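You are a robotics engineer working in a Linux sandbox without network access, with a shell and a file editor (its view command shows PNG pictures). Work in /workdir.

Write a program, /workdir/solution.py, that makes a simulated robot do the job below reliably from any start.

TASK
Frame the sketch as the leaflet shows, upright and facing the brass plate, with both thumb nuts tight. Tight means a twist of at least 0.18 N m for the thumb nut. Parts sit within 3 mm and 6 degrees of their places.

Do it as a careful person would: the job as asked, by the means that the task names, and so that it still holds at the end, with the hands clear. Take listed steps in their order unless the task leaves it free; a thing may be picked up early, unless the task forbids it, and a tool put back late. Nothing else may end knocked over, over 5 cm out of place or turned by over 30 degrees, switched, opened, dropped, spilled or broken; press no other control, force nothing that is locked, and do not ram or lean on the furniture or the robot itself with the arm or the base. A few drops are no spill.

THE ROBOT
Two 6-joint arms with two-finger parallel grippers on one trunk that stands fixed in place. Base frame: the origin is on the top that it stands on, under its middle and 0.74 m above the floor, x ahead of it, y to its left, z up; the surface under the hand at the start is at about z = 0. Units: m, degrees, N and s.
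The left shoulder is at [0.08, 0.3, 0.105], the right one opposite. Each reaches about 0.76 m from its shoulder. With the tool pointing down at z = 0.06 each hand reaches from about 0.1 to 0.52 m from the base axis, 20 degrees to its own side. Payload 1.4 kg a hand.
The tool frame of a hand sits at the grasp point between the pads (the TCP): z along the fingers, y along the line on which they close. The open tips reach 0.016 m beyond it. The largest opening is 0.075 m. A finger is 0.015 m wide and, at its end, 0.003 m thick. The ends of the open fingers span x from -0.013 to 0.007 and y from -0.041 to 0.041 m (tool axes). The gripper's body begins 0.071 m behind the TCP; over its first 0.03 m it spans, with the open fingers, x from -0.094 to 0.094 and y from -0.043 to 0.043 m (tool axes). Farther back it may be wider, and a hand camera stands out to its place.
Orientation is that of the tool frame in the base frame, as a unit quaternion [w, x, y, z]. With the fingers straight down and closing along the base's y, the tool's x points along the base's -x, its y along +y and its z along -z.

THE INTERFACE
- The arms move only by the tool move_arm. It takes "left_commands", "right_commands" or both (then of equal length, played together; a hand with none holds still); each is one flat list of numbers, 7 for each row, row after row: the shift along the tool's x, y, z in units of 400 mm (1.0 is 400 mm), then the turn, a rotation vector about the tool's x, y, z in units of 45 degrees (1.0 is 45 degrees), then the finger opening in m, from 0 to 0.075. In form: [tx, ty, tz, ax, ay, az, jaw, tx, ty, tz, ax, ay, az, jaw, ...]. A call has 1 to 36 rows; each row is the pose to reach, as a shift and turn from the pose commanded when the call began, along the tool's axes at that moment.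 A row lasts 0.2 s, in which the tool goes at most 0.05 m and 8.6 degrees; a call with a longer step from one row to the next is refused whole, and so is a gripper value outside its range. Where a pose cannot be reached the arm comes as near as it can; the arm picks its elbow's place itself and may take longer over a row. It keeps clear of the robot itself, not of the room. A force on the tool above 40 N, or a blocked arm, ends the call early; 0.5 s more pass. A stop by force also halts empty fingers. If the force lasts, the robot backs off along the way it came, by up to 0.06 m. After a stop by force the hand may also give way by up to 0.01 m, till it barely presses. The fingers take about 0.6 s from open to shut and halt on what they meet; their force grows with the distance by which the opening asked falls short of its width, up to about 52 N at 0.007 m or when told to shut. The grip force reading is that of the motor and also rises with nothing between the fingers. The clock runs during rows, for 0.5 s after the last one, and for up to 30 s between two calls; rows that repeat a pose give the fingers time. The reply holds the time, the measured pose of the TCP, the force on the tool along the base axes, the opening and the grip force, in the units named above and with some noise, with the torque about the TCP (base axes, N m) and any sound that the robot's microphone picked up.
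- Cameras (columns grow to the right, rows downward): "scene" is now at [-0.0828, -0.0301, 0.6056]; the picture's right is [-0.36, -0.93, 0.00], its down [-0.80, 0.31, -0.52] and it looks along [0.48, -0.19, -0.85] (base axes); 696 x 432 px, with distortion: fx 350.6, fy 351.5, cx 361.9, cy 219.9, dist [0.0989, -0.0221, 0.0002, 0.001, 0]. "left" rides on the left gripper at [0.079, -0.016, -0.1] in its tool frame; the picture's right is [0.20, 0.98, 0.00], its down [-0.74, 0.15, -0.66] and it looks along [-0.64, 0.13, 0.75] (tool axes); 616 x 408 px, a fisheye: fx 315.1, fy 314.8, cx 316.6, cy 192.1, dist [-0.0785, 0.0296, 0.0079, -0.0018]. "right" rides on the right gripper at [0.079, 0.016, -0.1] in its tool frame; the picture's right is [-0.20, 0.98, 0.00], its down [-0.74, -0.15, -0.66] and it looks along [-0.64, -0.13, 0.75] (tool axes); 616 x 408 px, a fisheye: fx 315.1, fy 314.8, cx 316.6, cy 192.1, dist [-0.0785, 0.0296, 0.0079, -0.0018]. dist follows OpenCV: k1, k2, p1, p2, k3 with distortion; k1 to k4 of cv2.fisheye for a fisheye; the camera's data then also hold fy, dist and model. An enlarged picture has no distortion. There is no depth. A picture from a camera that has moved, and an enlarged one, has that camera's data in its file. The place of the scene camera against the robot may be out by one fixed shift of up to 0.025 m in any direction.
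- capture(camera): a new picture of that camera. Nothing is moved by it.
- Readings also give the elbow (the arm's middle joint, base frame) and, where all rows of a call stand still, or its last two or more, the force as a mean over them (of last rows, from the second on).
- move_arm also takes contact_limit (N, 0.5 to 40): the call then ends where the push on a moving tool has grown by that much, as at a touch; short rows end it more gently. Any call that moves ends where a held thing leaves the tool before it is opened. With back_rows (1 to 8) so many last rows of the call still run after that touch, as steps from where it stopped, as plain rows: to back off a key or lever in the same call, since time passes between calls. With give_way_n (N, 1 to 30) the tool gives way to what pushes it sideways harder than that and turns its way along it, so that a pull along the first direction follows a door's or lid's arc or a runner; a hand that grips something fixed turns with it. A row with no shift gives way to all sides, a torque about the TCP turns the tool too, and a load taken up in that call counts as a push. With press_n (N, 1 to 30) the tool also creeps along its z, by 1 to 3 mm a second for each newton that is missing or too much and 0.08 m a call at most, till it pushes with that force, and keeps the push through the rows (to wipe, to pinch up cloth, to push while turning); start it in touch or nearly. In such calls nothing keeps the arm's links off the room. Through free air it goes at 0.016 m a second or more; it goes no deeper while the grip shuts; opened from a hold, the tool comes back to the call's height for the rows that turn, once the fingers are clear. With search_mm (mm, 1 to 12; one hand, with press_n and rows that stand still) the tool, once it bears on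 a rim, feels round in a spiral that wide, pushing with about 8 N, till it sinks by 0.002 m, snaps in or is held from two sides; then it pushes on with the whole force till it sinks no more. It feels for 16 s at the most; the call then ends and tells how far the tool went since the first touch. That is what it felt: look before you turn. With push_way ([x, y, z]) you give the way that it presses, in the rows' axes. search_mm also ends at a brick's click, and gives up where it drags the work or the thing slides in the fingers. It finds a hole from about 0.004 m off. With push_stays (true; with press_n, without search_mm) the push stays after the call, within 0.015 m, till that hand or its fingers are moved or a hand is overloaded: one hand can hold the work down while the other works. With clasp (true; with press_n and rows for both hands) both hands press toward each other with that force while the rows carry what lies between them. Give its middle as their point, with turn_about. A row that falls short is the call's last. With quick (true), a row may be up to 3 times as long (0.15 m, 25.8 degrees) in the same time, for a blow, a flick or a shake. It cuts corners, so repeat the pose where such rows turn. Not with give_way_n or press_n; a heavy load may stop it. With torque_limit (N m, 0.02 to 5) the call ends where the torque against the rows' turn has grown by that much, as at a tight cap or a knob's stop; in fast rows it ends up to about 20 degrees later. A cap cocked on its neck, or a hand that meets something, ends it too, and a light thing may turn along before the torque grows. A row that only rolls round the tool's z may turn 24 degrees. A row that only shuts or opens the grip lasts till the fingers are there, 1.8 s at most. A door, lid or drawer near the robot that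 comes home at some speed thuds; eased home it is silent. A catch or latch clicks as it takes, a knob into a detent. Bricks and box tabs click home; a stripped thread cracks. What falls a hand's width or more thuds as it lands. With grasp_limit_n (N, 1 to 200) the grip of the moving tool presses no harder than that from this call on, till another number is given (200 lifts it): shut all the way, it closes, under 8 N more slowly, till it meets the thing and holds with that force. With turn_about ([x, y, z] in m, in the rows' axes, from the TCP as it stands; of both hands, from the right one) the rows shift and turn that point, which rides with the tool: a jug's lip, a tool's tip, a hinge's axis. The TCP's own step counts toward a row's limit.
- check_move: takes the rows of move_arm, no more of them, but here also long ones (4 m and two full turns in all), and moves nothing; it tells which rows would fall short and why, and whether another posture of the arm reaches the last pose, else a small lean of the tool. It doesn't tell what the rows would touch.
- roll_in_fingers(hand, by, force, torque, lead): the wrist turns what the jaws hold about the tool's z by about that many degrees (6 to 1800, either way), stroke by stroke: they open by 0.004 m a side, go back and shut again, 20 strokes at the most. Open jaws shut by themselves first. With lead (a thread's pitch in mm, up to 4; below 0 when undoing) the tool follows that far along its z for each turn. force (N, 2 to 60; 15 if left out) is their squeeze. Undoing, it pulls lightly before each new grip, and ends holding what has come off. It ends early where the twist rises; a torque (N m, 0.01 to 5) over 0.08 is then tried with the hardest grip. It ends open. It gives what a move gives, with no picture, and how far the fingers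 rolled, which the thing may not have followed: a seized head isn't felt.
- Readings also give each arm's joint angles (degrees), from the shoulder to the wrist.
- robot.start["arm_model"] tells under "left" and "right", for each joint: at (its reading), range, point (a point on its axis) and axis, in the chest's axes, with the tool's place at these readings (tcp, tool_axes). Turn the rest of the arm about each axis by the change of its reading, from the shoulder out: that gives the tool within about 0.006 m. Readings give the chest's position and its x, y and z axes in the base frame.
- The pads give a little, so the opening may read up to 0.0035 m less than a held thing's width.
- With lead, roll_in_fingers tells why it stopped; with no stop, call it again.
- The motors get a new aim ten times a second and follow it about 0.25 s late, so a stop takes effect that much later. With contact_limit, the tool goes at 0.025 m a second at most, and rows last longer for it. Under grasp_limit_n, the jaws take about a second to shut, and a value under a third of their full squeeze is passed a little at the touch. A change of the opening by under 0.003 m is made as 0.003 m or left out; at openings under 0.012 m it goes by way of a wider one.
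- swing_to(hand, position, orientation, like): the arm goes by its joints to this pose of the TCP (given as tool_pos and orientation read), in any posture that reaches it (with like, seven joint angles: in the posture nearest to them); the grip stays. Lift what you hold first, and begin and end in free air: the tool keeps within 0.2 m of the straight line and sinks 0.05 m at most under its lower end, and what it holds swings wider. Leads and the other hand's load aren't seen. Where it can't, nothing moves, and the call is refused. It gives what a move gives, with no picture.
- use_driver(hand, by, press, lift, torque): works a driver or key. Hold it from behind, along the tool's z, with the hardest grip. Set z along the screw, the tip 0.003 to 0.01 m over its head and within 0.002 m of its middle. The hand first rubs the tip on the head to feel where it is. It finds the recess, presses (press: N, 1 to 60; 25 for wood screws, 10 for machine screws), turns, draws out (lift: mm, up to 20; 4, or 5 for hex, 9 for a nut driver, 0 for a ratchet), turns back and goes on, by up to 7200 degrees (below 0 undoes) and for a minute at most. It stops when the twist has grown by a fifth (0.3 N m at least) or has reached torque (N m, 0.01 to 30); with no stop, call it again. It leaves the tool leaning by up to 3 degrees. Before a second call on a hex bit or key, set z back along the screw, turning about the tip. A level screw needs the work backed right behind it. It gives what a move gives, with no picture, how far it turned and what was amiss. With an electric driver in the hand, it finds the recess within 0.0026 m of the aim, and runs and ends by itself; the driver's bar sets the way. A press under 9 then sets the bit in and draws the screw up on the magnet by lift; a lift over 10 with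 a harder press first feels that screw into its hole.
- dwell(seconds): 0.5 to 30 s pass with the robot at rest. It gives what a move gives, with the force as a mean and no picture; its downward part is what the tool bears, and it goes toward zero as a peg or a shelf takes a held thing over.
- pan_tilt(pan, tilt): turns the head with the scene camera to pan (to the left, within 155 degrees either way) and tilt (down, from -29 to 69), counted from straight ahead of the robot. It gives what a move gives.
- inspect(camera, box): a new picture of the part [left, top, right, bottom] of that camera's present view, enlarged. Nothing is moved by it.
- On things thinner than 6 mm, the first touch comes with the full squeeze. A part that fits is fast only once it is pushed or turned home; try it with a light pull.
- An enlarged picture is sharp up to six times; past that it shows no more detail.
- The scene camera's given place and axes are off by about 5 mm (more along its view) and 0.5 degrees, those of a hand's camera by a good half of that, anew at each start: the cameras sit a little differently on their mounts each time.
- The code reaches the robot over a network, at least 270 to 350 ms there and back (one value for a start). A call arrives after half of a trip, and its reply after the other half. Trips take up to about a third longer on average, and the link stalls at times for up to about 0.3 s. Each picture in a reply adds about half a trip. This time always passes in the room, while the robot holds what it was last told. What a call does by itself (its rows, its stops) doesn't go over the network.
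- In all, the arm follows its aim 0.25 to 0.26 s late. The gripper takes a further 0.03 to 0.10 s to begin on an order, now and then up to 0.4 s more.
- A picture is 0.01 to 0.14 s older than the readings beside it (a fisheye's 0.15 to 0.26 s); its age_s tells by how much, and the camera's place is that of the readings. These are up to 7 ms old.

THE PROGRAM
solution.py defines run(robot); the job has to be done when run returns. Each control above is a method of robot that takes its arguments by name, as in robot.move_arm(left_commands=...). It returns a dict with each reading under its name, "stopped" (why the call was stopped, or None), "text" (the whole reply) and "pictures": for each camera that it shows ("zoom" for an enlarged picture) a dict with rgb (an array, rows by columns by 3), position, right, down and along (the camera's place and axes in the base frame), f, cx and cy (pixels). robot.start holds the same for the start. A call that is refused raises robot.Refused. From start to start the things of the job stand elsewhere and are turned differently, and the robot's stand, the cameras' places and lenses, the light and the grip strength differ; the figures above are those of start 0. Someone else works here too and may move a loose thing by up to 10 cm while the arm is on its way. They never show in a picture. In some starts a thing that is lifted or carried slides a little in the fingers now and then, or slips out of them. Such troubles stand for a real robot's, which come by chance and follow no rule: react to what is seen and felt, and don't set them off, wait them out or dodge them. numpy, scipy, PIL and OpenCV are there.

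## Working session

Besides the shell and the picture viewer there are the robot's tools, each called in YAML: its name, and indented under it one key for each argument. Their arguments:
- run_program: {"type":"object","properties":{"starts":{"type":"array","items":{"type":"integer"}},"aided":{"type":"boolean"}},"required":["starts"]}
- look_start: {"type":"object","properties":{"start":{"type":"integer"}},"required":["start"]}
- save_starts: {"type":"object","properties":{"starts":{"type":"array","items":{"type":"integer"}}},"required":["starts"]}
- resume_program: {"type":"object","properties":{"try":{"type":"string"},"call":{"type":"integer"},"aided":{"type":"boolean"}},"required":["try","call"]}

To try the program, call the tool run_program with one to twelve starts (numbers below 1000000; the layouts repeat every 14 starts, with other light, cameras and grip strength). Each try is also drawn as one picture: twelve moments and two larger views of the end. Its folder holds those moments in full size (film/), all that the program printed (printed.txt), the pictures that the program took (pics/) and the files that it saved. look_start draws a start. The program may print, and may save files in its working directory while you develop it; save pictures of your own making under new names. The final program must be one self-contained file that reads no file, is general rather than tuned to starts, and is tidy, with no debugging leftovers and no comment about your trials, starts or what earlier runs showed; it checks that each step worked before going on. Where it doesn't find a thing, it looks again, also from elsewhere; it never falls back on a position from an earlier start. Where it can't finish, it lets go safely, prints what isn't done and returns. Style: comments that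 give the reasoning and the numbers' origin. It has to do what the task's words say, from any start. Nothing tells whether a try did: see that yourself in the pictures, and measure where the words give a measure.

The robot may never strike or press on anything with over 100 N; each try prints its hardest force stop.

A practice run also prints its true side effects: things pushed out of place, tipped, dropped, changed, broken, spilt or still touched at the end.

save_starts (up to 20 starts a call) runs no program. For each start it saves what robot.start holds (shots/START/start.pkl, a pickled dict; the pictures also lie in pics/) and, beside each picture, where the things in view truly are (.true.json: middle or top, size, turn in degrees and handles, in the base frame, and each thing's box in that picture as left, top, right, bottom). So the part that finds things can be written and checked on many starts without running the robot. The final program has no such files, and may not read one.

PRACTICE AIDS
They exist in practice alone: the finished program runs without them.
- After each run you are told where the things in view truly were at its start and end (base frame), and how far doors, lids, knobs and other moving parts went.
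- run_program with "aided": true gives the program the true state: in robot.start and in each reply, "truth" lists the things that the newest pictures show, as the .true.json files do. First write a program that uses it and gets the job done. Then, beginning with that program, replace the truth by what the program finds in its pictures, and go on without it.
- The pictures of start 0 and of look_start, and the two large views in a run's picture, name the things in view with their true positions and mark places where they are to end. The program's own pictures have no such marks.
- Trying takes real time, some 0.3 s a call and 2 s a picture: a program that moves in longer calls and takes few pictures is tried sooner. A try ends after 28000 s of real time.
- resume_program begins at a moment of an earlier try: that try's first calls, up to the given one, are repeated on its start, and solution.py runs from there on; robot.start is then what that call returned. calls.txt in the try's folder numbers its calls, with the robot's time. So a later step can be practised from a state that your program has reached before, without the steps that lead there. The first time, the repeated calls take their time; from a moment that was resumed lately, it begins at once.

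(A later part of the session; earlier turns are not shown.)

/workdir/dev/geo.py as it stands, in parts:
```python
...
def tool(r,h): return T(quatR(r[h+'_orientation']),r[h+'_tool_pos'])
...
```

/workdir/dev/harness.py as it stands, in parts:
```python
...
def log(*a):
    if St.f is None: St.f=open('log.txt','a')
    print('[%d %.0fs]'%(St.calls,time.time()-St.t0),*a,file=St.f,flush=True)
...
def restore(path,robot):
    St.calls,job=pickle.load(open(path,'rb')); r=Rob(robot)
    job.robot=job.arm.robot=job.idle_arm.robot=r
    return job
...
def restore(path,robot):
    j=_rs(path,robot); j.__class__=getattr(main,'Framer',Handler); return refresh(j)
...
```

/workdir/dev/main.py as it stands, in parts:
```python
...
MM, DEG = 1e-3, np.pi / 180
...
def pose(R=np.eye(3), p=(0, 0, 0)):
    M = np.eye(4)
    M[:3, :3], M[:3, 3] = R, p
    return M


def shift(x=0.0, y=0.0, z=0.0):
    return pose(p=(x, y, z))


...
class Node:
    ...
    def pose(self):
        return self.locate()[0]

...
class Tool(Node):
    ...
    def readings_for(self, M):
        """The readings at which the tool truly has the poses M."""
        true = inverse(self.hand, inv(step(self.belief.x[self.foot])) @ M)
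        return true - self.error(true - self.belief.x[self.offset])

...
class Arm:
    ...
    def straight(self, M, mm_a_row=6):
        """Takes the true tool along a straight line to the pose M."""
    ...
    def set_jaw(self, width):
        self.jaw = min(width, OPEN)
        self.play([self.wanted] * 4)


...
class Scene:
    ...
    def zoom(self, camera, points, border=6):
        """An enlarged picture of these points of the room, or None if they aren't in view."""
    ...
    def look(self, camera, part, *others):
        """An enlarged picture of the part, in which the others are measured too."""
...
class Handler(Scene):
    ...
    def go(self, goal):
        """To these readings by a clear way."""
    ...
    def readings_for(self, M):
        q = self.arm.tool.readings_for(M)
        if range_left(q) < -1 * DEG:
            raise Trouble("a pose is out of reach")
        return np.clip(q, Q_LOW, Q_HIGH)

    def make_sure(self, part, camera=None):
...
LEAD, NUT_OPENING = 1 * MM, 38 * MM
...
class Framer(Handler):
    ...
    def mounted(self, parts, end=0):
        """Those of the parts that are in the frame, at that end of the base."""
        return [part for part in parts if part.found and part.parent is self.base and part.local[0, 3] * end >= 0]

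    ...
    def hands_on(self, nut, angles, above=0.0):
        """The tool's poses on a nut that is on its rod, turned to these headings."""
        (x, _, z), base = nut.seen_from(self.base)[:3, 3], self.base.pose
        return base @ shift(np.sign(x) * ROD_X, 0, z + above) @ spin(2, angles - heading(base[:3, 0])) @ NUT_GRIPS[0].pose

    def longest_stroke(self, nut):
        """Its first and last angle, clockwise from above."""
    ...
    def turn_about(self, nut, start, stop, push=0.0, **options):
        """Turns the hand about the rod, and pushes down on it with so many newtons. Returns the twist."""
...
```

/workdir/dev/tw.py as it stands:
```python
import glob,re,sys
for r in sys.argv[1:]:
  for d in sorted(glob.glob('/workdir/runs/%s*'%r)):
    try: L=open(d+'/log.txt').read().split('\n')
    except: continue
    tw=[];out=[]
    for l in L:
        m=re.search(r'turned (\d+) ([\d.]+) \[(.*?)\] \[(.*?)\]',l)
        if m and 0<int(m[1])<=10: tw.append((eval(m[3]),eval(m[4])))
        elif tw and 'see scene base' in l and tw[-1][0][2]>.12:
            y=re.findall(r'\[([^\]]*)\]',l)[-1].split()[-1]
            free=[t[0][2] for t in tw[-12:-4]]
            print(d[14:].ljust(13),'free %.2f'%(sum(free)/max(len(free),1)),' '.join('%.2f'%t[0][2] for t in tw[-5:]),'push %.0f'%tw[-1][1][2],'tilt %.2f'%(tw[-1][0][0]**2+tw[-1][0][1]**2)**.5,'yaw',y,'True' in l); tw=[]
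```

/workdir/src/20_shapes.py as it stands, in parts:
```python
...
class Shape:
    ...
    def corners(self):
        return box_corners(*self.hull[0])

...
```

run_program:
  starts: [107,108,116,117,118,119,120,121]
  aided: true

```text
start 107: the program ran to its end; ended at 1933 s after 814 calls; force stops 0; side effects: none; picture: runs/051_start107/film.png
truly, at the start (base frame, m): frame base middle [0.098, -0.477, 0.073], turned -154.0 degrees; frame side middle [0.227, -0.316, 0.051], turned -16.0 degrees; frame side middle [0.405, -0.376, 0.051], turned 152.0 degrees; ball and cone sketch middle [0.431, -0.246, 0.053], turned -84.0 degrees; window mount middle [0.391, -0.25, 0.053], turned -84.0 degrees; acrylic pane middle [0.352, -0.254, 0.053], turned -84.0 degrees; top rail middle [0.263, -0.06, 0.007], turned 52.0 degrees; thumb nut middle [0.285, -0.249, 0.009], turned 156.0 degrees; thumb nut middle [0.284, -0.392, 0.009], turned 85.0 degrees; manikin thigh middle [0.351, 0.325, 0.05], turned -90.0 degrees; manikin chest middle [0.351, 0.21, 0.05], turned -90.0 degrees; sheet rack middle [0.389, -0.25, 0.012], turned -84.0 degrees; manikin shin middle [0.288, 0.325, 0.05], turned -90.0 degrees; manikin forearm middle [0.281, 0.247, 0.052], turned -90.0 degrees; peg board middle [0.283, 0.25, 0.021], turned -90.0 degrees; manikin forearm middle [0.281, 0.177, 0.052], turned -90.0 degrees
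truly, at the end (base frame, m): frame base middle [0.239, -0.091, 0.073], turned -107.0 degrees; frame side middle [0.216, -0.164, 0.067], turned -108.0 degrees; frame side middle [0.262, -0.019, 0.067], turned 73.0 degrees; ball and cone sketch middle [0.249, -0.094, 0.068], turned -107.0 degrees; window mount middle [0.239, -0.09, 0.068], turned -108.0 degrees; acrylic pane middle [0.229, -0.087, 0.068], turned -107.0 degrees; top rail middle [0.239, -0.091, 0.125], turned 72.0 degrees; thumb nut middle [0.215, -0.167, 0.141], turned 176.0 degrees; thumb nut middle [0.262, -0.016, 0.141], turned 137.0 degrees; manikin thigh middle [0.351, 0.325, 0.05], turned -90.0 degrees; manikin chest middle [0.351, 0.21, 0.05], turned -90.0 degrees; manikin shin middle [0.288, 0.325, 0.05], turned -90.0 degrees; manikin forearm middle [0.281, 0.247, 0.052], turned -90.0 degrees; peg board middle [0.283, 0.25, 0.021], turned -90.0 degrees; manikin forearm middle [0.281, 0.177, 0.052], turned -90.0 degrees; manikin upper arm middle [0.213, 0.213, 0.033], turned -90.0 degrees

start 108: the program ran to its end; ended at 1667 s after 702 calls; force stops 0; side effects: none; picture: runs/051_start108/film.png
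truly, at the start (base frame, m): frame base middle [0.159, -0.002, 0.073], turned -68.0 degrees; frame side middle [0.129, -0.394, 0.051], turned 55.0 degrees; frame side middle [0.179, -0.459, 0.051], turned -10.0 degrees; ball and cone sketch middle [0.403, -0.247, 0.053], turned -85.0 degrees; window mount middle [0.368, -0.25, 0.053], turned -85.0 degrees; acrylic pane middle [0.328, -0.253, 0.053], turned -85.0 degrees; top rail middle [0.292, -0.04, 0.007], turned -98.0 degrees; thumb nut middle [0.255, -0.284, 0.009], turned 93.0 degrees; thumb nut middle [0.278, -0.416, 0.009], turned 83.0 degrees; manikin chest middle [0.351, 0.26, 0.05], turned -90.0 degrees; manikin thigh middle [0.351, 0.375, 0.05], turned -90.0 degrees; sheet rack middle [0.366, -0.25, 0.012], turned -85.0 degrees; manikin forearm middle [0.281, 0.297, 0.052], turned -90.0 degrees; manikin forearm middle [0.281, 0.227, 0.052], turned -90.0 degrees; manikin shin middle [0.288, 0.375, 0.05], turned -90.0 degrees; peg board middle [0.283, 0.3, 0.021], turned -90.0 degrees
truly, at the end (base frame, m): frame base middle [0.147, -0.033, 0.073], turned -86.0 degrees; frame side middle [0.152, -0.109, 0.067], turned -87.0 degrees; frame side middle [0.141, 0.042, 0.067], turned 95.0 degrees; ball and cone sketch middle [0.158, -0.032, 0.068], turned -86.0 degrees; window mount middle [0.147, -0.033, 0.068], turned -86.0 degrees; acrylic pane middle [0.136, -0.034, 0.068], turned -86.0 degrees; top rail middle [0.147, -0.034, 0.125], turned -86.0 degrees; thumb nut middle [0.152, -0.112, 0.141], turned 171.0 degrees; thumb nut middle [0.141, 0.046, 0.141], turned 178.0 degrees; manikin chest middle [0.351, 0.26, 0.05], turned -90.0 degrees; manikin thigh middle [0.351, 0.375, 0.05], turned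 -90.0 degrees; manikin forearm middle [0.281, 0.297, 0.052], turned -90.0 degrees; manikin shin middle [0.288, 0.375, 0.05], turned -90.0 degrees; manikin forearm middle [0.281, 0.227, 0.052], turned -90.0 degrees; peg board middle [0.283, 0.3, 0.021], turned -90.0 degrees; manikin upper arm middle [0.213, 0.263, 0.033], turned -90.0 degrees

start 116: the program ran to its end; ended at 1727 s after 812 calls; force stops 0; side effects: none; picture: runs/051_start116/film.png
truly, at the start (base frame, m): frame base middle [0.195, -0.215, 0.073], turned -91.0 degrees; frame side middle [0.004, -0.403, 0.051], turned -155.0 degrees; frame side middle [0.42, -0.218, 0.051], turned -141.0 degrees; ball and cone sketch middle [0.368, -0.342, 0.053], turned -89.0 degrees; window mount middle [0.328, -0.343, 0.053], turned -89.0 degrees; acrylic pane middle [0.288, -0.343, 0.053], turned -89.0 degrees; top rail middle [0.319, -0.024, 0.007], turned -65.0 degrees; thumb nut middle [0.282, -0.489, 0.009], turned 106.0 degrees; manikin thigh middle [0.351, 0.325, 0.05], turned -90.0 degrees; manikin chest middle [0.351, 0.21, 0.05], turned -90.0 degrees; manikin shin middle [0.288, 0.325, 0.05], turned -90.0 degrees; sheet rack middle [0.325, -0.343, 0.012], turned -89.0 degrees; manikin forearm middle [0.281, 0.247, 0.052], turned -90.0 degrees; peg board middle [0.283, 0.25, 0.021], turned -90.0 degrees; manikin forearm middle [0.281, 0.177, 0.052], turned -90.0 degrees; framing leaflet middle [0.589, -0.28, 0.133], turned -90.0 degrees
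truly, at the end (base frame, m): frame base middle [0.169, -0.032, 0.073], turned -91.0 degrees; frame side middle [0.167, -0.108, 0.067], turned -93.0 degrees; frame side middle [0.171, 0.043, 0.067], turned 89.0 degrees; ball and cone sketch middle [0.18, -0.033, 0.068], turned -92.0 degrees; window mount middle [0.169, -0.033, 0.068], turned -92.0 degrees; acrylic pane middle [0.158, -0.032, 0.068], turned -92.0 degrees; top rail middle [0.169, -0.033, 0.125], turned -92.0 degrees; thumb nut middle [0.171, 0.047, 0.141], turned -164.0 degrees; thumb nut middle [0.167, -0.111, 0.141], turned 73.0 degrees; manikin thigh middle [0.351, 0.325, 0.05], turned -90.0 degrees; manikin chest middle [0.351, 0.21, 0.05], turned -90.0 degrees; manikin shin middle [0.288, 0.325, 0.05], turned -90.0 degrees; manikin forearm middle [0.281, 0.247, 0.052], turned -90.0 degrees; peg board middle [0.283, 0.25, 0.021], turned -90.0 degrees; manikin forearm middle [0.281, 0.177, 0.052], turned -90.0 degrees; manikin upper arm middle [0.213, 0.213, 0.033], turned -90.0 degrees

start 117: the program ran to its end; ended at 2406 s after 1080 calls; force stops 0; side effects: none; picture: runs/051_start117/film.png
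truly, at the start (base frame, m): frame base middle [0.241, -0.283, 0.073], turned 177.0 degrees; frame side middle [0.33, -0.489, 0.051], turned 134.0 degrees; frame side middle [0.216, -0.111, 0.051], turned 35.0 degrees; ball and cone sketch middle [0.383, -0.116, 0.053], turned -81.0 degrees; window mount middle [0.343, -0.122, 0.053], turned -81.0 degrees; acrylic pane middle [0.304, -0.129, 0.053], turned -81.0 degrees; top rail middle [0.26, 0.055, 0.007], turned 3.0 degrees; thumb nut middle [0.421, -0.37, 0.009], turned 178.0 degrees; manikin chest middle [0.351, 0.31, 0.05], turned -90.0 degrees; manikin forearm middle [0.281, 0.277, 0.052], turned -90.0 degrees; manikin forearm middle [0.281, 0.347, 0.052], turned -90.0 degrees; manikin thigh middle [0.351, 0.425, 0.05], turned -90.0 degrees; peg board middle [0.283, 0.35, 0.021], turned -90.0 degrees; manikin shin middle [0.288, 0.425, 0.05], turned -90.0 degrees; manikin upper arm middle [0.213, 0.313, 0.033], turned -90.0 degrees; sheet rack middle [0.341, -0.122, 0.012], turned -81.0 degrees
truly, at the end (base frame, m): frame base middle [0.142, -0.042, 0.073], turned -133.0 degrees; frame side middle [0.194, 0.014, 0.067], turned 48.0 degrees; frame side middle [0.091, -0.098, 0.067], turned -133.0 degrees; ball and cone sketch middle [0.15, -0.05, 0.068], turned -133.0 degrees; window mount middle [0.142, -0.042, 0.068], turned -133.0 degrees; acrylic pane middle [0.134, -0.035, 0.068], turned -133.0 degrees; top rail middle [0.142, -0.042, 0.125], turned 47.0 degrees; thumb nut middle [0.089, -0.101, 0.141], turned 45.0 degrees; thumb nut middle [0.196, 0.016, 0.141], turned -162.0 degrees; manikin chest middle [0.351, 0.31, 0.05], turned -90.0 degrees; manikin forearm middle [0.281, 0.277, 0.052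], turned -90.0 degrees; manikin forearm middle [0.281, 0.347, 0.052], turned -90.0 degrees; manikin thigh middle [0.351, 0.425, 0.05], turned -90.0 degrees; peg board middle [0.283, 0.35, 0.021], turned -90.0 degrees; manikin shin middle [0.288, 0.425, 0.05], turned -90.0 degrees; manikin upper arm middle [0.213, 0.313, 0.033], turned -90.0 degrees

start 118: the program ran to its end; ended at 1649 s after 844 calls; force stops 0; side effects: none; picture: runs/051_start118/film.png
truly, at the start (base frame, m): frame base middle [0.202, -0.179, 0.073], turned -87.0 degrees; frame side middle [0.219, -0.386, 0.051], turned 120.0 degrees; frame side middle [0.282, -0.356, 0.051], turned -87.0 degrees; ball and cone sketch middle [0.37, -0.124, 0.053], turned -93.0 degrees; window mount middle [0.33, -0.122, 0.053], turned -93.0 degrees; acrylic pane middle [0.29, -0.12, 0.053], turned -93.0 degrees; top rail middle [0.231, 0.046, 0.007], turned -162.0 degrees; thumb nut middle [0.363, -0.361, 0.009], turned 43.0 degrees; thumb nut middle [0.096, -0.126, 0.009], turned -74.0 degrees; manikin chest middle [0.301, 0.26, 0.05], turned -90.0 degrees; manikin thigh middle [0.301, 0.375, 0.05], turned -90.0 degrees; framing leaflet middle [0.551, -0.222, 0.133], turned -97.0 degrees; manikin forearm middle [0.231, 0.297, 0.052], turned -90.0 degrees; manikin shin middle [0.238, 0.375, 0.05], turned -90.0 degrees; manikin forearm middle [0.231, 0.227, 0.052], turned -90.0 degrees; peg board middle [0.233, 0.3, 0.021], turned -90.0 degrees
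truly, at the end (base frame, m): frame base middle [0.182, -0.057, 0.073], turned -85.0 degrees; frame side middle [0.189, -0.133, 0.067], turned -86.0 degrees; frame side middle [0.175, 0.019, 0.067], turned 96.0 degrees; ball and cone sketch middle [0.193, -0.057, 0.068], turned -85.0 degrees; window mount middle [0.182, -0.057, 0.068], turned -85.0 degrees; acrylic pane middle [0.171, -0.058, 0.068], turned -85.0 degrees; top rail middle [0.182, -0.058, 0.125], turned -85.0 degrees; thumb nut middle [0.175, 0.022, 0.141], turned 112.0 degrees; thumb nut middle [0.189, -0.136, 0.141], turned -145.0 degrees; manikin chest middle [0.301, 0.26, 0.05], turned -90.0 degrees; manikin thigh middle [0.301, 0.375, 0.05], turned -90.0 degrees; manikin forearm middle [0.231, 0.297, 0.052], turned -90.0 degrees; manikin shin middle [0.238, 0.375, 0.05], turned -90.0 degrees; manikin forearm middle [0.231, 0.227, 0.052], turned -90.0 degrees; peg board middle [0.233, 0.3, 0.021], turned -90.0 degrees; manikin leaflet middle [0.519, 0.49, 0.133], turned -90.0 degrees

start 119: the program ran to its end; ended at 1660 s after 861 calls; force stops 0; side effects: none; picture: runs/051_start119/film.png
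truly, at the start (base frame, m): frame base middle [0.128, -0.119, 0.073], turned 2.0 degrees; frame side middle [0.241, -0.263, 0.051], turned 152.0 degrees; frame side middle [0.42, -0.328, 0.051], turned 4.0 degrees; ball and cone sketch middle [0.434, -0.106, 0.053], turned -108.0 degrees; window mount middle [0.396, -0.093, 0.053], turned -108.0 degrees; acrylic pane middle [0.358, -0.081, 0.053], turned -108.0 degrees; top rail middle [0.342, 0.107, 0.007], turned -41.0 degrees; thumb nut middle [0.27, -0.136, 0.009], turned -8.0 degrees; manikin chest middle [0.351, 0.31, 0.05], turned -90.0 degrees; manikin forearm middle [0.281, 0.277, 0.052], turned -90.0 degrees; manikin forearm middle [0.281, 0.347, 0.052], turned -90.0 degrees; manikin thigh middle [0.351, 0.425, 0.05], turned -90.0 degrees; peg board middle [0.283, 0.35, 0.021], turned -90.0 degrees; manikin shin middle [0.288, 0.425, 0.05], turned -90.0 degrees; manikin upper arm middle [0.213, 0.313, 0.033], turned -90.0 degrees; sheet rack middle [0.394, -0.093, 0.012], turned -108.0 degrees
truly, at the end (base frame, m): frame base middle [0.183, -0.043, 0.073], turned -93.0 degrees; frame side middle [0.179, -0.119, 0.067], turned -93.0 degrees; frame side middle [0.186, 0.033, 0.067], turned 88.0 degrees; ball and cone sketch middle [0.194, -0.044, 0.068], turned -93.0 degrees; window mount middle [0.182, -0.043, 0.068], turned -93.0 degrees; acrylic pane middle [0.172, -0.043, 0.068], turned -93.0 degrees; top rail middle [0.182, -0.043, 0.125], turned -93.0 degrees; thumb nut middle [0.186, 0.036, 0.141], turned 11.0 degrees; thumb nut middle [0.179, -0.122, 0.141], turned 40.0 degrees; manikin chest middle [0.351, 0.31, 0.05], turned -90.0 degrees; manikin forearm middle [0.281, 0.277, 0.052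], turned -90.0 degrees; manikin forearm middle [0.281, 0.347, 0.052], turned -90.0 degrees; manikin thigh middle [0.351, 0.425, 0.05], turned -90.0 degrees; peg board middle [0.283, 0.35, 0.021], turned -90.0 degrees; manikin shin middle [0.288, 0.425, 0.05], turned -90.0 degrees; manikin upper arm middle [0.213, 0.313, 0.033], turned -90.0 degrees

start 120: the program ran to its end; ended at 1684 s after 745 calls; force stops 0; side effects: none; picture: runs/051_start120/film.png
truly, at the start (base frame, m): frame base middle [0.174, -0.122, 0.073], turned -144.0 degrees; frame side middle [0.363, -0.299, 0.051], turned 34.0 degrees; frame side middle [0.424, -0.243, 0.051], turned 13.0 degrees; ball and cone sketch middle [0.411, -0.089, 0.053], turned -87.0 degrees; window mount middle [0.371, -0.091, 0.053], turned -87.0 degrees; acrylic pane middle [0.331, -0.094, 0.053], turned -87.0 degrees; top rail middle [0.264, 0.147, 0.007], turned -9.0 degrees; thumb nut middle [0.235, -0.301, 0.009], turned -58.0 degrees; thumb nut middle [0.292, -0.272, 0.009], turned 122.0 degrees; manikin chest middle [0.351, 0.41, 0.05], turned -90.0 degrees; manikin forearm middle [0.281, 0.377, 0.052], turned -90.0 degrees; manikin forearm middle [0.281, 0.447, 0.052], turned -90.0 degrees; framing leaflet middle [0.575, -0.176, 0.133], turned -87.0 degrees; peg board middle [0.283, 0.45, 0.021], turned -90.0 degrees; sheet rack middle [0.369, -0.092, 0.012], turned -87.0 degrees; manikin upper arm middle [0.213, 0.413, 0.033], turned -90.0 degrees
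truly, at the end (base frame, m): frame base middle [0.174, -0.049, 0.073], turned -137.0 degrees; frame side middle [0.23, 0.003, 0.067], turned 43.0 degrees; frame side middle [0.118, -0.1, 0.067], turned -138.0 degrees; ball and cone sketch middle [0.182, -0.056, 0.068], turned -137.0 degrees; window mount middle [0.174, -0.048, 0.068], turned -137.0 degrees; acrylic pane middle [0.167, -0.04, 0.068], turned -137.0 degrees; top rail middle [0.174, -0.048, 0.125], turned 43.0 degrees; thumb nut middle [0.116, -0.102, 0.141], turned -3.0 degrees; thumb nut middle [0.232, 0.005, 0.141], turned 119.0 degrees; manikin chest middle [0.351, 0.41, 0.05], turned -90.0 degrees; manikin forearm middle [0.281, 0.377, 0.052], turned -90.0 degrees; manikin forearm middle [0.281, 0.447, 0.052], turned -90.0 degrees; peg board middle [0.283, 0.45, 0.021], turned -90.0 degrees; manikin upper arm middle [0.213, 0.413, 0.033], turned -90.0 degrees; manikin thigh middle [0.351, 0.525, 0.05], turned -90.0 degrees; manikin shin middle [0.288, 0.525, 0.05], turned -90.0 degrees

start 121: the program ran to its end; ended at 2240 s after 996 calls; force stops 0; side effects: none; picture: runs/051_start121/film.png
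truly, at the start (base frame, m): frame base middle [0.098, -0.477, 0.073], turned -154.0 degrees; frame side middle [0.227, -0.316, 0.051], turned -16.0 degrees; frame side middle [0.405, -0.376, 0.051], turned 152.0 degrees; ball and cone sketch middle [0.431, -0.246, 0.053], turned -84.0 degrees; window mount middle [0.391, -0.25, 0.053], turned -84.0 degrees; acrylic pane middle [0.352, -0.254, 0.053], turned -84.0 degrees; top rail middle [0.263, -0.06, 0.007], turned 52.0 degrees; thumb nut middle [0.285, -0.249, 0.009], turned 156.0 degrees; thumb nut middle [0.284, -0.392, 0.009], turned 85.0 degrees; manikin thigh middle [0.351, 0.325, 0.05], turned -90.0 degrees; manikin chest middle [0.351, 0.21, 0.05], turned -90.0 degrees; sheet rack middle [0.389, -0.25, 0.012], turned -84.0 degrees; manikin shin middle [0.288, 0.325, 0.05], turned -90.0 degrees; manikin forearm middle [0.281, 0.247, 0.052], turned -90.0 degrees; peg board middle [0.283, 0.25, 0.021], turned -90.0 degrees; manikin forearm middle [0.281, 0.177, 0.052], turned -90.0 degrees
truly, at the end (base frame, m): frame base middle [0.24, -0.091, 0.073], turned -105.0 degrees; frame side middle [0.221, -0.164, 0.067], turned -106.0 degrees; frame side middle [0.26, -0.017, 0.067], turned 76.0 degrees; ball and cone sketch middle [0.252, -0.093, 0.068], turned -105.0 degrees; window mount middle [0.241, -0.09, 0.068], turned -105.0 degrees; acrylic pane middle [0.23, -0.087, 0.068], turned -105.0 degrees; top rail middle [0.24, -0.09, 0.125], turned 75.0 degrees; thumb nut middle [0.22, -0.167, 0.141], turned 1.0 degrees; thumb nut middle [0.26, -0.014, 0.141], turned 148.0 degrees; manikin thigh middle [0.351, 0.325, 0.05], turned -90.0 degrees; manikin chest middle [0.351, 0.21, 0.05], turned -90.0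 degrees; manikin shin middle [0.288, 0.325, 0.05], turned -90.0 degrees; manikin forearm middle [0.281, 0.247, 0.052], turned -90.0 degrees; peg board middle [0.283, 0.25, 0.021], turned -90.0 degrees; manikin forearm middle [0.281, 0.177, 0.052], turned -90.0 degrees; manikin upper arm middle [0.213, 0.213, 0.033], turned -90.0 degrees
```

```bash
cd /workdir; dev/sm 051 150 8; grep -h RSS runs/051*/log.txt | awk '{print $NF}' | tr '\n' ' '; python dev/tw.py 051 | head -0; for d in runs/051*; do grep "turned" $d/log.txt | awk -v n=$(basename $d) '{gsub(/[\[\],]/,""); if ($4==0 && p>0.2) printf "%s %s,%s push %s | ", n, pp, p, f; pp=p; p=$8; f=$11} END{print ""}'; done
```

```text
== 051_start107: 24 105 175 248 278 311 412 457 648  [814 1180s] RS
      1 [46 155s] move_arm | stopped in row 10 (right hand): the held thing left the tool; the commanded pose is now the measured one | right joints allow a t
      1 [46 155s] TROUBLE stopped in row 10 (right hand): the held thing left the tool; the commanded pose is now the measured one
      1 [323 532s] move_arm | stopped in row 8 (right hand): the held thing left the tool; the commanded pose is now the measured one | right joints allow a t
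      1 [323 532s] TROUBLE stopped in row 8 (right hand): the held thing left the tool; the commanded pose is now the measured one
      1 [325 533s] move_arm | None | right hand out of reach, approached as far as the arm can: row 4 (row 4: joint 4 at its end (1 is at the shoulder); short
      1 [813 1178s] DONE
== 051_start108: 25 45 110 176 213 248 280 325 515  [702 1034s] RS
      1 [701 1033s] DONE
== 051_start116: 24 45 134 226 261 290 321 362 591  [812 1032s] RS
      1 [810 1030s] DONE
== 051_start117: 24 79 147 204 231 278 307 335 552  [1080 1536s] R
      1 [616 856s] move_arm | stopped in row 31 (right hand): the held thing left the tool; the commanded pose is now the measured one | right joints allow a 
      1 [616 856s] TROUBLE stopped in row 31 (right hand): the held thing left the tool; the commanded pose is now the measured one
      1 [656 899s] move_arm | stopped in row 11 (right hand): the held thing left the tool; the commanded pose is now the measured one | right joints allow a 
      1 [656 899s] TROUBLE stopped in row 11 (right hand): the held thing left the tool; the commanded pose is now the measured one
      2 [913 1261s] TROUBLE the thumb nut doesn't get tight
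      1 [1078 1534s] DONE
== 051_start118: 24 98 174 240 280 310 344 454 649  [844 1034s] RS
      1 [63 161s] TROUBLE the top rail isn't where it was
      1 [843 1032s] DONE
== 051_start119: 23 46 143 232 269 306 342 377 618  [861 1039s] RS
      1 [860 1037s] DONE
== 051_start120: 22 44 164 212 246 278 317 348 561  [745 1042s] RS
      1 [94 214s] TROUBLE the side doesn't go home
      1 [744 1041s] DONE
== 051_start121: 24 71 144 220 249 285 335 372 553  [996 1450s] RS
      1 [565 850s] TROUBLE the thumb nut isn't where it was
      2 [841 1195s] TROUBLE the thumb nut doesn't get tight
      1 [994 1447s] DONE
730 715 695 837 731 379 271 738 051_start107 0.25,0.41 push 15.8 | 051_start107 0.32,0.52 push 16.2 | 
051_start108 0.19,0.34 push 14.3 | 051_start108 0.05,0.41 push 13.2 | 
051_start116 0.31,0.5 push 16.6 | 051_start116 0.18,0.28 push 16.3 | 051_start116 0.21,0.43 push 13.0 | 
051_start117 0.25,0.4 push 15.6 | 051_start117 0.23,0.31 push 16.4 | 051_start117 0.32,0.32 push 17.3 | 
051_start118 0.28,0.3 push 16.6 | 051_start118 0.31,0.38 push 16.7 | 
051_start119 0.25,0.4 push 15.9 | 051_start119 0.3,0.33 push 13.7 | 
051_start120 0.26,0.38 push 15.6 | 051_start120 0.28,0.34 push 15.4 | 
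051_start121 0.2,0.37 push 15.5 | 051_start121 0.24,0.33 push 19.7 | Exception ignored on flushing sys.stdout:
BrokenPipeError: [Errno 32] Broken pipe
```

```bash
cd /workdir && f() { awk -v a=$2 -v b=$3 '{n=substr($1,2)+0} n>=a && n<=b' runs/$1/log.txt | grep -v "see .* -$" | cut -c1-${4:-150}; }; f 051_start107 311 345 | grep -v "settled\|see scene.*True"; echo; f 051_start117 610 700 | grep -v "see .*True\|settled\|watched" | head -50
```

```text
[311 522s] seated [True, True] [-0.7  0.5  0.2] [0.3 0.  0.2]
[311 522s] CHECKPOINT s5
[311 522s] STEP pane
[313 524s]    WIDER scene rack ['q0.67 n308', 'q0.96 n306']
[316 526s] asked pane 0 0 0.2836567170892118
[316 526s] plan 0.33399628008254856 [ 0.  0. 96.] [-174.7    0.    43.5] None
[318 528s]    see right pane True n265 q0.97 s1 c1.00 [ 1.2 -0.6  0.8] [-0.1  0.1 -0.2]
[320 529s] down [-1.2 -0.9  1.6] [-0.2 -0.  -0.1]
[321 530s]    see right pane True n272 q0.95 s2 c1.00 [-0.5 -0.7  0.1] [-0.   0.   0.2]
[322 531s] width 0.0018 59.0
[323 532s] move_arm | stopped in row 8 (right hand): the held thing left the tool; the commanded pose is now the measured one | right joints allow a t
[323 532s] TROUBLE stopped in row 8 (right hand): the held thing left the tool; the commanded pose is now the measured one
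[325 533s] move_arm | None | right hand out of reach, approached as far as the arm can: row 4 (row 4: joint 4 at its end (1 is at the shoulder); short
[330 536s] asked pane 0 0 0.3565333505934727
[330 536s] plan 1.4046460333171165 [ 0.  0. 96.] [-174.7    0.    43.5] None
[335 541s]    see right pane True n265 q0.91 s2 c1.00 [ 0.  -0.7 -0.6] [ 4.5 -0.   0.2]
[337 543s] down [ 0.3 -0.5  1.9] [-0.  -0.2 -0.1]
[338 544s]    see right pane True n267 q0.94 s4 c1.00 [1.8 0.  0.7] [0.2 0.2 0.1]
[339 545s] width 0.0018 59.4
[341 547s]    see right pane True n271 q0.95 s1 c1.00 [-2.5  0.7 -0.6] [0.4 0.7 0.1]
[344 551s]    WIDER right side ['q0.68 n235', 'q0.72 n236']
[344 551s]    see right side True n236 q0.72 s1 c0.41 [ 0.3 -0.5 -0.6] [-0.2  0.3  0.9]
[344 551s]    see right base True n179 q0.89 s3 c1.00 [-0.6 -0.2 -0.4] [-0.1  0.1 -0.1]
[344 552s]    see right pane True n268 q0.86 s9 c1.00 [-1.3 -0.5 -5.3] [-0.3  1.5 -0.2]
[345 553s]    WIDER scene side ['q0.67 n259', 'q0.94 n244']

[611 849s] down [-1.2 -0.4  0.4] [ 0.2 -0.3  0.1]
[613 851s] width 0.0248 51.3
[616 856s] move_arm | stopped in row 31 (right hand): the held thing left the tool; the commanded pose is now the measured one | right joints allow a 
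[616 856s] TROUBLE stopped in row 31 (right hand): the held thing left the tool; the commanded pose is now the measured one
[638 877s]   confirm scene thumb nut True [ 228. -268.    0.] [ 0.  0. 45.] rests 3 e170/q0.83/s0/c0.92 e79/q0.60/s0/c0.86 e63/q0.56/s0/c0.87 e59/q0.6
[646 879s] asked thumb nut 8 5 5.061471810085678
[646 884s] plan inf [ 0.  0. 20.] [  0. 165.   0.] (np.float64(25.006248153271166), '[-8.8  0.  -1.2] [ 71.8  -0.  165.1]', '[ 250.1 -348.3   13. ] [ 
[650 889s] down [ 1.9 -0.1 -0.2] [-0.1  0.4 -0.1]
[652 890s] width 0.0242 51.0
[656 899s] move_arm | stopped in row 11 (right hand): the held thing left the tool; the commanded pose is now the measured one | right joints allow a 
[656 899s] TROUBLE stopped in row 11 (right hand): the held thing left the tool; the commanded pose is now the measured one
[678 919s]   confirm scene thumb nut True [ 360. -312.    0.] [ 0.  0. 45.] rests 3 e111/q0.85/s0/c1.00 e77/q0.61/s0/c1.00 e74/q0.60/s2/c1.00 e72/q0.6
[678 919s] asked thumb nut 0 0 0.8509732808855826
[678 919s] plan 2.5317584880647415 [ 0.  0. 20.] [  0. 165.   0.] None
[681 922s] down [-0.1 -1.6  2.7] [ 0.4 -0.1 -0.2]
[683 924s] width 0.0248 50.8
[689 932s]    WIDER right top rail ['q0.56 n155', 'q0.94 n108']
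[694 941s] before [-0.86 -0.14  4.02]
[695 943s] dipped [-0.14  0.16 -5.87] [-0.1  0.2 -5.9] [-1.2  1.8 -0.1]
[696 944s]   seen [-0.22 -0.08 -5.83] [-0.2 -0.1 -5.8] [-1.2  1.8 -0. ]
[699 947s] nut on [ 79.    0.  137.9] [0.1 0.  0. ]
[699 947s] stroke 160
```

```bash
cd /workdir && cat > dev/f <<'EOF'
#!/bin/bash
# log lines of a run between two calls: f RUN a b [width]
awk -v a=$2 -v b=$3 '{n=substr($1,2)+0} n>=a && n<=b' /workdir/runs/$1/log.txt | grep -v "see .* -$" | cut -c1-${4:-150}
EOF
chmod +x dev/f; dev/f 051_start117 700 1080 | grep "turned\|TROUBLE\|nut on\|nut \[" | awk '{ if ($3=="turned" && $4==10) {n++; if (n%8==0) print} else if ($3!="turned" || $4>10) print}' | cut -c1-110 | sed -n '1,200p' | awk 'NR<8 || NR>24' | head -70
```

```text
[704 951s] nut [ 79.    0.2 137.6] [ 0.2 -0.1 -0. ] [-0.5  1.2 -0.2] [-0.1 -0.2 -0.3]
[713 965s]   turned 10 0.0 [0.11, 0.0, 0.01] [-0.1, -0.2, 17.2] 0.0242
[721 978s]   turned 10 0.0 [0.12, 0.07, 0.02] [0.4, 0.1, 18.0] 0.0242
[726 982s] nut [ 79.    0.2 137.3] [ 0.2 -0.1 -0. ] [-0.3  0.2 -0.5] [-0.2 -0.1 -0.1]
[735 997s]   turned 10 0.44 [0.12, -0.08, 0.03] [0.8, 1.1, 16.7] 0.0242
[743 1010s]   turned 10 0.44 [0.18, 0.17, 0.03] [2.0, -0.1, 15.6] 0.0242
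[748 1015s] nut [ 79.    0.1 136.9] [ 0.2 -0.1 -0. ] [-0.2 -0.5  0. ] [-0.  -0.2 -0. ]
[880 1210s] nut [ 79.    0.1 134.3] [ 0.2 -0.1  0. ] [-0.3 -0.2 -0.7] [-0.1 -0.  -0.3]
[889 1225s]   turned 10 3.56 [0.16, -0.06, 0.04] [0.7, -1.3, 17.8] 0.0245
[897 1240s]   turned 10 3.56 [0.05, 0.13, 0.01] [1.0, -0.2, 17.9] 0.0242
[902 1245s] nut [ 79.    0.1 133.8] [ 0.2 -0.1 -0. ] [ 0.8  0.3 -0.6] [-0.1  0.  -0.3]
[913 1261s] TROUBLE the thumb nut doesn't get tight
[921 1267s] nut [ 79.    0.1 133.8] [ 0.2 -0.1  0. ] [-0.1  0.5 -0.5] [ 0.  -0.1 -0.4]
[924 1272s]   turned 10 4.17 [0.04, 0.13, -0.01] [0.4, -1.5, 20.2] 0.0251
[932 1287s]   turned 10 4.17 [0.06, -0.06, 0.02] [0.7, -0.3, 19.2] 0.0248
[944 1309s] nut [ 79.    0.2 133.4] [ 0.2 -0.1  0. ] [-0.2 -0.7 -0.8] [-0.2 -0.1 -0.3]
[946 1312s]   turned 10 4.64 [0.05, -0.03, 0.02] [-0.4, -1.1, 18.3] 0.0242
[954 1326s]   turned 10 4.64 [0.05, 0.04, 0.08] [1.0, -1.0, 16.6] 0.0242
[962 1340s]   turned 10 4.64 [0.26, 0.04, -0.02] [0.5, -0.1, 18.0] 0.0242
[967 1345s] nut [ 78.9   0.2 132.9] [ 0.2 -0.1 -0. ] [-0.8  0.1 -0.9] [ 0.  -0.2 -0.2]
[976 1362s]   turned 10 5.11 [0.09, 0.0, 0.04] [0.5, 0.6, 18.5] 0.0245
[984 1377s]   turned 10 5.11 [0.07, 0.1, 0.02] [0.6, 1.2, 20.4] 0.0242
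[990 1383s] nut [ 79.    0.2 132.4] [ 0.2 -0.1  0. ] [ 0.2  0.1 -0.5] [-0.1 -0.  -0.1]
[998 1398s]   turned 10 5.58 [0.09, -0.09, 0.04] [-0.8, -0.1, 16.9] 0.0245
[1006 1415s]   turned 10 5.58 [0.11, 0.1, 0.06] [1.6, 0.9, 19.0] 0.0242
[1013 1423s] nut [ 79.    0.2 131.3] [ 0.2 -0.1 -0. ] [-0.7  0.  -1.2] [-0.2  0.   0.1]
[1020 1435s]   turned 10 6.06 [0.09, 0.11, 0.1] [0.4, -0.8, 19.3] 0.0248
[1030 1455s]   turned 10 6.06 [0.13, 0.05, 0.1] [-0.3, 0.0, 17.5] 0.0245
[1040 1475s] nut [ 79.2   0.2 131.7] [ 0.2 -0.1  0. ] [-0.3 -0.4 -0.7] [ 0.  -0.1 -0.4]
[1047 1490s]   turned 10 6.53 [0.06, 0.02, 0.23] [0.9, -0.1, 16.3] 0.0245
[1054 1501s] TROUBLE the thumb nut doesn't get tight
[1062 1506s] nut [ 79.3   0.3 131.6] [ 0.2 -0.1 -0. ] [-0.9 -0.2 -1.7] [ 0.1 -0.2 -0.5]
```

```bash
cd /workdir && dev/f 051_start117 1004 1080 130 | grep -v "see scene top rail\|see right top" | sed -E 's/^\[([0-9]+) [0-9]+s\] */\1 /' | awk '$2!="turned" || NR%2==0 || $1>1044'; echo; dev/f 051_start121 556 600 150 | grep -v "settled\|watched" | head -30;  dev/f 051_start121 835 996 | grep -c turned;  dev/f 051_start121 835 996 | grep -B14 TROUBLE | tail -16 | cut -c1-110
```

```text
1005 turned 10 5.58 [0.13, -0.02, 0.01] [1.4, 0.8, 19.6] 0.0242
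1007 turned 10 5.58 [0.06, 0.1, 0.05] [2.6, 0.8, 19.9] 0.0242
1009 turned 0 5.58 [-0.11, 0.02, 0.03] [-0.2, 0.4, 0.3] 0.0242
1013 see right thumb nut True n132 q0.90 s6 c1.00 [ 0.2 -0.2 -1. ] [-0.  -0.   0.2]
1013 nut [ 79.    0.2 131.3] [ 0.2 -0.1 -0. ] [-0.7  0.  -1.2] [-0.2  0.   0.1]
1015 turned 10 6.06 [-0.2, -0.01, 0.02] [-1.8, -0.4, 19.7] 0.0248
1017 turned 10 6.06 [0.04, 0.18, 0.05] [-0.7, -1.1, 20.1] 0.0248
1019 turned 10 6.06 [-0.07, 0.13, 0.02] [0.8, -0.6, 20.7] 0.0248
1021 turned 10 6.06 [0.07, 0.02, 0.07] [0.2, -0.5, 19.7] 0.0248
1023 see scene base True n292 q0.93 s2 c0.74 [-0.2 -0.6 -0. ] [-0.1  0.   0.2]
1025 turned 10 6.06 [0.03, -0.04, 0.18] [0.8, -0.1, 16.9] 0.0242
1026 see scene base True n288 q0.93 s0 c0.64 [-0. -0. -0.] [-0. -0.  0.]
1027 turned 10 6.06 [-0.01, -0.07, 0.06] [-0.5, -0.6, 17.0] 0.0245
1029 turned 10 6.06 [0.19, 0.1, 0.1] [-0.3, -1.3, 16.7] 0.0245
1031 turned 10 6.06 [0.32, 0.32, 0.16] [2.0, -0.6, 18.6] 0.0245
1032 see scene base True n271 q0.95 s0 c0.64 [-0.  0.  0.] [ 0. -0.  0.]
1033 turned 10 6.06 [0.14, 0.1, 0.11] [1.4, 0.0, 17.9] 0.0245
1035 see scene base True n246 q0.94 s0 c0.54 [-0.  0. -0.] [-0. -0.  0.]
1039 turned -170 6.53 [-0.01, -0.01, 0.01] [1.1, 2.2, 0.5] 0.0384
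1040 see right thumb nut True n155 q0.91 s8 c1.00 [-0.1  0.1  1.1] [ 0.  0. -0.]
1040 nut [ 79.2   0.2 131.7] [ 0.2 -0.1  0. ] [-0.3 -0.4 -0.7] [ 0.  -0.1 -0.4]
1043 turned 10 6.53 [0.18, 0.11, 0.11] [0.8, -1.8, 15.2] 0.0242
1045 turned 10 6.53 [0.02, -0.01, 0.18] [0.6, -1.4, 16.0] 0.0242
1046 see scene base True n284 q0.94 s0 c0.66 [-0.1 -0.1 -0. ] [-0.  -0.  -0.1]
1047 turned 10 6.53 [0.06, 0.02, 0.23] [0.9, -0.1, 16.3] 0.0245
1048 see scene base True n283 q0.93 s0 c0.53 [ 0. -0.  0.] [-0. -0. -0.]
1049 turned 10 6.53 [0.09, 0.08, 0.31] [2.2, 0.5, 16.4] 0.0245
1050 see scene base True n280 q0.92 s0 c0.57 [-0.  0.  0.] [-0. -0.  0.]
1051 turned 0 6.53 [-0.03, -0.01, 0.22] [-0.1, -0.2, 0.1] 0.0245
1054 see scene base True n299 q0.91 s0 c0.63 [-0.1 -0.  -0. ] [ 0. -0. -0.]
1054 TROUBLE the thumb nut doesn't get tight
1057 see scene base True n322 q0.93 s1 c0.66 [ 0.1 -0.   0. ] [-0. -0. -0.]
1057 stroke 170
1059 see right thumb nut True n152 q0.84 s0 c1.00 [-0.1 -0.2  0.4] [-0.1  0.  -0. ]
1061 turned -85 6.69 [0.0, 0.03, 0.0] [0.3, 0.9, 0.6] 0.0384
1062 see right thumb nut True n155 q0.89 s2 c1.00 [-0.3  0.5  0.5] [ 0.   0.1 -0.1]
1062 nut [ 79.3   0.3 131.6] [ 0.2 -0.1 -0. ] [-0.9 -0.2 -1.7] [ 0.1 -0.2 -0.5]
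1064 turned 10 6.69 [0.03, 0.0, 0.27] [-0.9, -2.0, 19.5] 0.0248
1065 see scene base True n241 q0.96 s0 c0.67 [ 0.  0. -0.] [ 0.  -0.   0.1]
1066 turned 10 6.69 [0.07, -0.02, 0.18] [-0.7, -1.1, 18.2] 0.0248
1067 see scene base True n251 q0.93 s0 c0.73 [-0.1 -0.   0. ] [-0.  -0.   0.1]
1068 turned 10 6.69 [0.27, -0.1, 0.17] [-0.2, -2.0, 17.2] 0.0245
1069 see scene base True n269 q0.94 s0 c0.65 [ 0. -0.  0.] [-0. -0.  0.]
1070 turned 10 6.69 [0.1, -0.01, 0.32] [0.7, -0.3, 17.5] 0.0245
1071 see scene base True n284 q0.94 s0 c0.63 [-0. -0.  0.] [-0. -0.  0.]
1072 turned 10 6.69 [0.0, 0.09, 0.32] [-0.5, 0.7, 17.3] 0.0245
1073 see scene base True n282 q0.94 s0 c0.57 [-0. -0.  0.] [-0.  0. -0.]
1074 turned 0 6.69 [0.14, -0.18, 0.2] [-1.0, -1.4, 0.3] 0.0245
1077 see scene base True n298 q0.92 s0 c0.52 [-0.1 -0.  -0. ] [-0. -0.  0.]
1078 see right thumb nut True n150 q0.82 s0 c1.00 [ 0.4  0.5 -0.2] [ 0.2 -0.2 -0.1]
1078 seated [True, None] [0.  0.1 0. ] [ 0.1 -0.1 -0.1]
1078 CHECKPOINT s9
1078 DONE
1080 RSS 837

[556 846s]    see scene thumb nut True n149 q0.81 s0 c1.00 [ 0. -0. -0.] [0.  0.  0.2]
[562 847s] asked thumb nut 6 6 0.8658201243637401
[562 847s] plan 2.7363245928536113 [ 0.  0. 20.] [  0. 165.   0.] None
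[564 849s]    WIDER right thumb nut ['q0.33 n136', 'q0.38 n136']
[564 849s]    see right thumb nut False n136 q0.38 s15 c0.00 [ 7.9 -5.   5.5] [-0.5 -0.8  0.1]
[565 850s]    WIDER right thumb nut ['q0.52 n156', 'q0.62 n108']
[565 850s]    see right thumb nut False n108 q0.62 s39 c0.00 [ 30.6 -14.3   6. ] [-0.3 -0.9 -0.2]
[565 850s] TROUBLE the thumb nut isn't where it was
[568 852s]    see scene base True n236 q0.91 s0 c0.50 [ 0. -0.  0.] [ 0. -0. -0.]
[569 853s]    see scene rack True n408 q0.92 s1 c0.99 [ 0.  0. -0.] [ 0.  0. -0.]
[572 855s]    see scene base True n208 q0.80 s0 c0.41 [ 0. -0. -0.] [-0. -0.  0.]
[572 855s]    see scene rack True n94 q0.90 s0 c1.00 [-0. -0. -0.] [ 0.  0. -0.]
[573 856s]    see right base True n125 q0.86 s1 c0.41 [-2.1 -1.2  0.6] [-0.1  0.2  0.2]
[573 856s]    see right rack True n98 q0.86 s1 c1.00 [ 0.1 -0.1  1.1] [ 0.1 -0.   0. ]
[575 857s]    see right base True n164 q0.87 s1 c0.20 [0.4 0.2 0.2] [-0.1 -0.  -0.1]
[575 858s]    see right rack True n386 q0.99 s1 c1.00 [ 0.3 -0.4 -0.3] [-0.1  0.  -0.1]
[577 859s]    see right base True n186 q0.85 s0 c0.44 [-0.  -0.1 -0. ] [-0.  0. -0.]
[577 859s]    see right rack True n399 q0.94 s0 c1.00 [-0.  -0.  -0.2] [-0.  0. -0.]
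[579 861s]    see right base True n166 q0.83 s1 c0.36 [ 0.4  0.  -0.4] [-0. -0. -0.]
[579 861s]    see right rack True n312 q0.99 s0 c1.00 [ 0.  -0.1 -0.2] [-0. -0. -0.]
[581 862s]    see scene base True n211 q0.82 s0 c0.51 [ 0. -0.  0.] [-0.  0.  0.]
[581 862s]    see scene rack True n304 q0.89 s0 c1.00 [-0. -0. -0.] [ 0.  0. -0.]
[582 863s]    see right base True n138 q0.93 s0 c0.37 [-0.1 -0.   0.1] [-0.  0.  0.]
[582 863s]    see right rack True n346 q0.98 s1 c1.00 [-0.1 -0.1 -0.2] [-0.  0. -0.]
[583 866s]   confirm scene thumb nut True [ 244. -268.    0.] [ 0.  0. 45.] rests 3 e176/q0.82/s0/c1.00 e119/q0.61/s1/c1.00 e91/q0.62/s1/c1.00 e91/q0.
104
--
[958 1393s]   turned 10 6.06 [0.28, 0.13, 0.19] [3.3, -0.8, 18.4] 0.0243
[959 1394s]    see scene top rail True n335 q0.88 s0 c0.99 [ 0.1 -0.1 -0. ] [ 0.   0.  -0.1]
[959 1394s]    see scene base True n222 q0.92 s0 c0.55 [-0.   0.1 -0. ] [0. 0. 0.]
[960 1397s]   turned 10 6.06 [0.36, -0.04, 0.19] [1.1, -2.1, 16.9] 0.0243
[961 1398s]    see scene top rail True n365 q0.89 s0 c0.97 [ 0. -0. -0.] [ 0. -0.  0.]
[961 1398s]    see scene base True n227 q0.93 s0 c0.51 [-0.1 -0.  -0. ] [-0.  0.  0.]
[962 1402s]   turned 10 6.06 [0.33, 0.04, 0.23] [1.0, -1.6, 17.2] 0.0243
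[963 1403s]    see scene top rail True n306 q0.89 s0 c0.99 [ 0.  0. -0.] [ 0.  0. -0.]
[963 1403s]    see scene base True n228 q0.93 s0 c0.60 [-0.1  0.  -0. ] [0. 0. 0.]
[964 1407s]   turned 10 6.06 [0.45, 0.01, 0.2] [0.7, -2.4, 18.7] 0.0243
[965 1408s]    see scene top rail True n285 q0.89 s0 c0.99 [ 0.  0. -0.] [ 0. -0. -0.]
[965 1408s]    see scene base True n233 q0.91 s0 c0.58 [ 0. -0.  0.] [ 0. -0.  0.]
[966 1411s]   turned 0 6.06 [0.01, -0.08, 0.15] [-1.1, -0.3, 0.2] 0.0243
[969 1414s]    see scene base True n232 q0.92 s0 c0.54 [-0.1 -0.2 -0. ] [ 0.   0.  -0.1]
[969 1414s] TROUBLE the thumb nut doesn't get tight
```

```bash
cd /workdir && cat > solution.py <<'EOF'
import sys; sys.path.insert(0,'/workdir/dev')
from harness import *
def run(robot):
    j=restore('/workdir/runs/048_start111/ck_350_s8.pkl',robot); arm=j.arm; base=j.base
    nut=j.mounted(j.nuts,-1)[0]; first,last=j.longest_stroke(nut); arm.jaw=NUT_OPENING; angle=(first+last)/2
    j.go(j.readings_for(j.hands_on(nut,angle,0.025))); j.make_sure(nut); arm.straight(j.hands_on(nut,angle))
    main.log=lambda *a:None
    for push in (10,18,24):
        j.turn_about(nut,angle,first); j.look(arm.camera,nut,j.rail); arm.set_jaw(0); angle=first; out=[]
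        out.append('%.1f'%((j.hands_on(nut,angle)[2,3]-arm.tool.pose[2,3])*-1000))
        while angle>last+4*DEG:
            start,angle=angle,max(angle-10*DEG,last); t=j.turn_about(nut,start,angle,push)
            out.append('%.1f/%.0f/%.2f'%((j.hands_on(nut,angle)[2,3]-arm.tool.pose[2,3])*-1000,arm.reply['right_contact_force'][2],t))
        cv2.imwrite('push%d.png'%push,j.zoom(arm.camera,nut.corners(),40).data['rgb'][:,:,::-1])
        cv2.imwrite('head%d.png'%push,j.zoom(j.head,nut.corners(),10).data['rgb'][:,:,::-1])
        j.turn_about(nut,angle,angle); out.append('%.1f'%((j.hands_on(nut,angle)[2,3]-arm.tool.pose[2,3])*-1000))
        log('PUSH',push,' '.join(out))
        nut.local=shift(z=-LEAD*(first-angle)/(2*np.pi))@nut.local; arm.set_jaw(NUT_OPENING)
EOF
sed -n '/^def nut_shape/,/^def /p' src/20_shapes.py
```

```text
def nut_shape():
    """A cap nut: a knurl with a narrower collar under it, in which the hole opens."""
    shape = Shape("brass")
    shape.set_size(26, 26, 18)
    shape.turn_symmetry = 360
    shape.twins = list(spin(2, np.arange(0, 360, 15) * DEG))
    on_edge, upside_down = shift(z=13 * MM) @ spin(1, 90 * DEG) @ shift(z=-9 * MM), shift(z=18 * MM) @ spin(1, np.pi)
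    shape.rests[0] += [on_edge, upside_down]
    shape.circle(0, 11.1, 18, rim=True)
    shape.circle(0, 12.95, 5, -EZ, rim=True)
    shape.circle(0, 9.1, 0, -EZ, rim=True)
    shape.circle(0, 4.5, 0, -EZ)
    shape.rounds += [(0, 12.95, 5, 16), (0, 9.1, 0, 5)]
    for x, y in ((9, 9), (11.7, 5), (5, 11.7)):
        shape.fill((-x, -y, 5), (x, y, 16))
        shape.fill((-0.7 * x, -0.7 * y, 0), (0.7 * x, 0.7 * y, 18))
    return shape
```

resume_program:
  try: "048_start111"
  call: 350
  aided: false

```text
start 111: the program ran to its end; ended at 1142 s after 74 calls; force stops 0; side effects: none; picture: runs/052_start111/film.png
truly, at the start (base frame, m): frame base middle [0.19, -0.1, 0.073], turned -99.0 degrees; frame side middle [0.329, -0.316, 0.051], turned -21.0 degrees; frame side middle [0.389, -0.367, 0.051], turned -34.0 degrees; ball and cone sketch middle [0.384, -0.115, 0.053], turned -73.0 degrees; window mount middle [0.346, -0.126, 0.053], turned -73.0 degrees; acrylic pane middle [0.308, -0.138, 0.053], turned -73.0 degrees; top rail middle [0.247, 0.132, 0.007], turned 163.0 degrees; thumb nut middle [0.1, -0.073, 0.009], turned 51.0 degrees; thumb nut middle [0.281, -0.276, 0.009], turned 174.0 degrees; manikin chest middle [0.301, 0.36, 0.05], turned -90.0 degrees; framing leaflet middle [0.552, -0.213, 0.133], turned -88.0 degrees; manikin forearm middle [0.231, 0.327, 0.052], turned -90.0 degrees; manikin forearm middle [0.231, 0.397, 0.052], turned -90.0 degrees; sheet rack middle [0.344, -0.127, 0.012], turned -73.0 degrees; manikin thigh middle [0.301, 0.475, 0.05], turned -90.0 degrees; peg board middle [0.233, 0.4, 0.021], turned -90.0 degrees
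truly, at the end (base frame, m): frame base middle [0.202, -0.055, 0.073], turned -96.0 degrees; frame side middle [0.21, 0.021, 0.067], turned 85.0 degrees; frame side middle [0.194, -0.131, 0.067], turned -97.0 degrees; ball and cone sketch middle [0.213, -0.056, 0.068], turned -96.0 degrees; window mount middle [0.202, -0.054, 0.068], turned -96.0 degrees; acrylic pane middle [0.192, -0.054, 0.068], turned -96.0 degrees; top rail middle [0.203, -0.054, 0.125], turned -96.0 degrees; thumb nut middle [0.1, -0.073, 0.009], turned 51.0 degrees; thumb nut middle [0.21, 0.023, 0.146], turned 160.0 degrees; manikin chest middle [0.301, 0.36, 0.05], turned -90.0 degrees; manikin forearm middle [0.231, 0.327, 0.052], turned -90.0 degrees; manikin forearm middle [0.231, 0.397, 0.052], turned -90.0 degrees; manikin thigh middle [0.301, 0.475, 0.05], turned -90.0 degrees; peg board middle [0.233, 0.4, 0.021], turned -90.0 degrees; sheet rack middle [0.344, -0.127, 0.012], turned -73.0 degrees; manikin shin middle [0.238, 0.475, 0.05], turned -90.0 degrees
```

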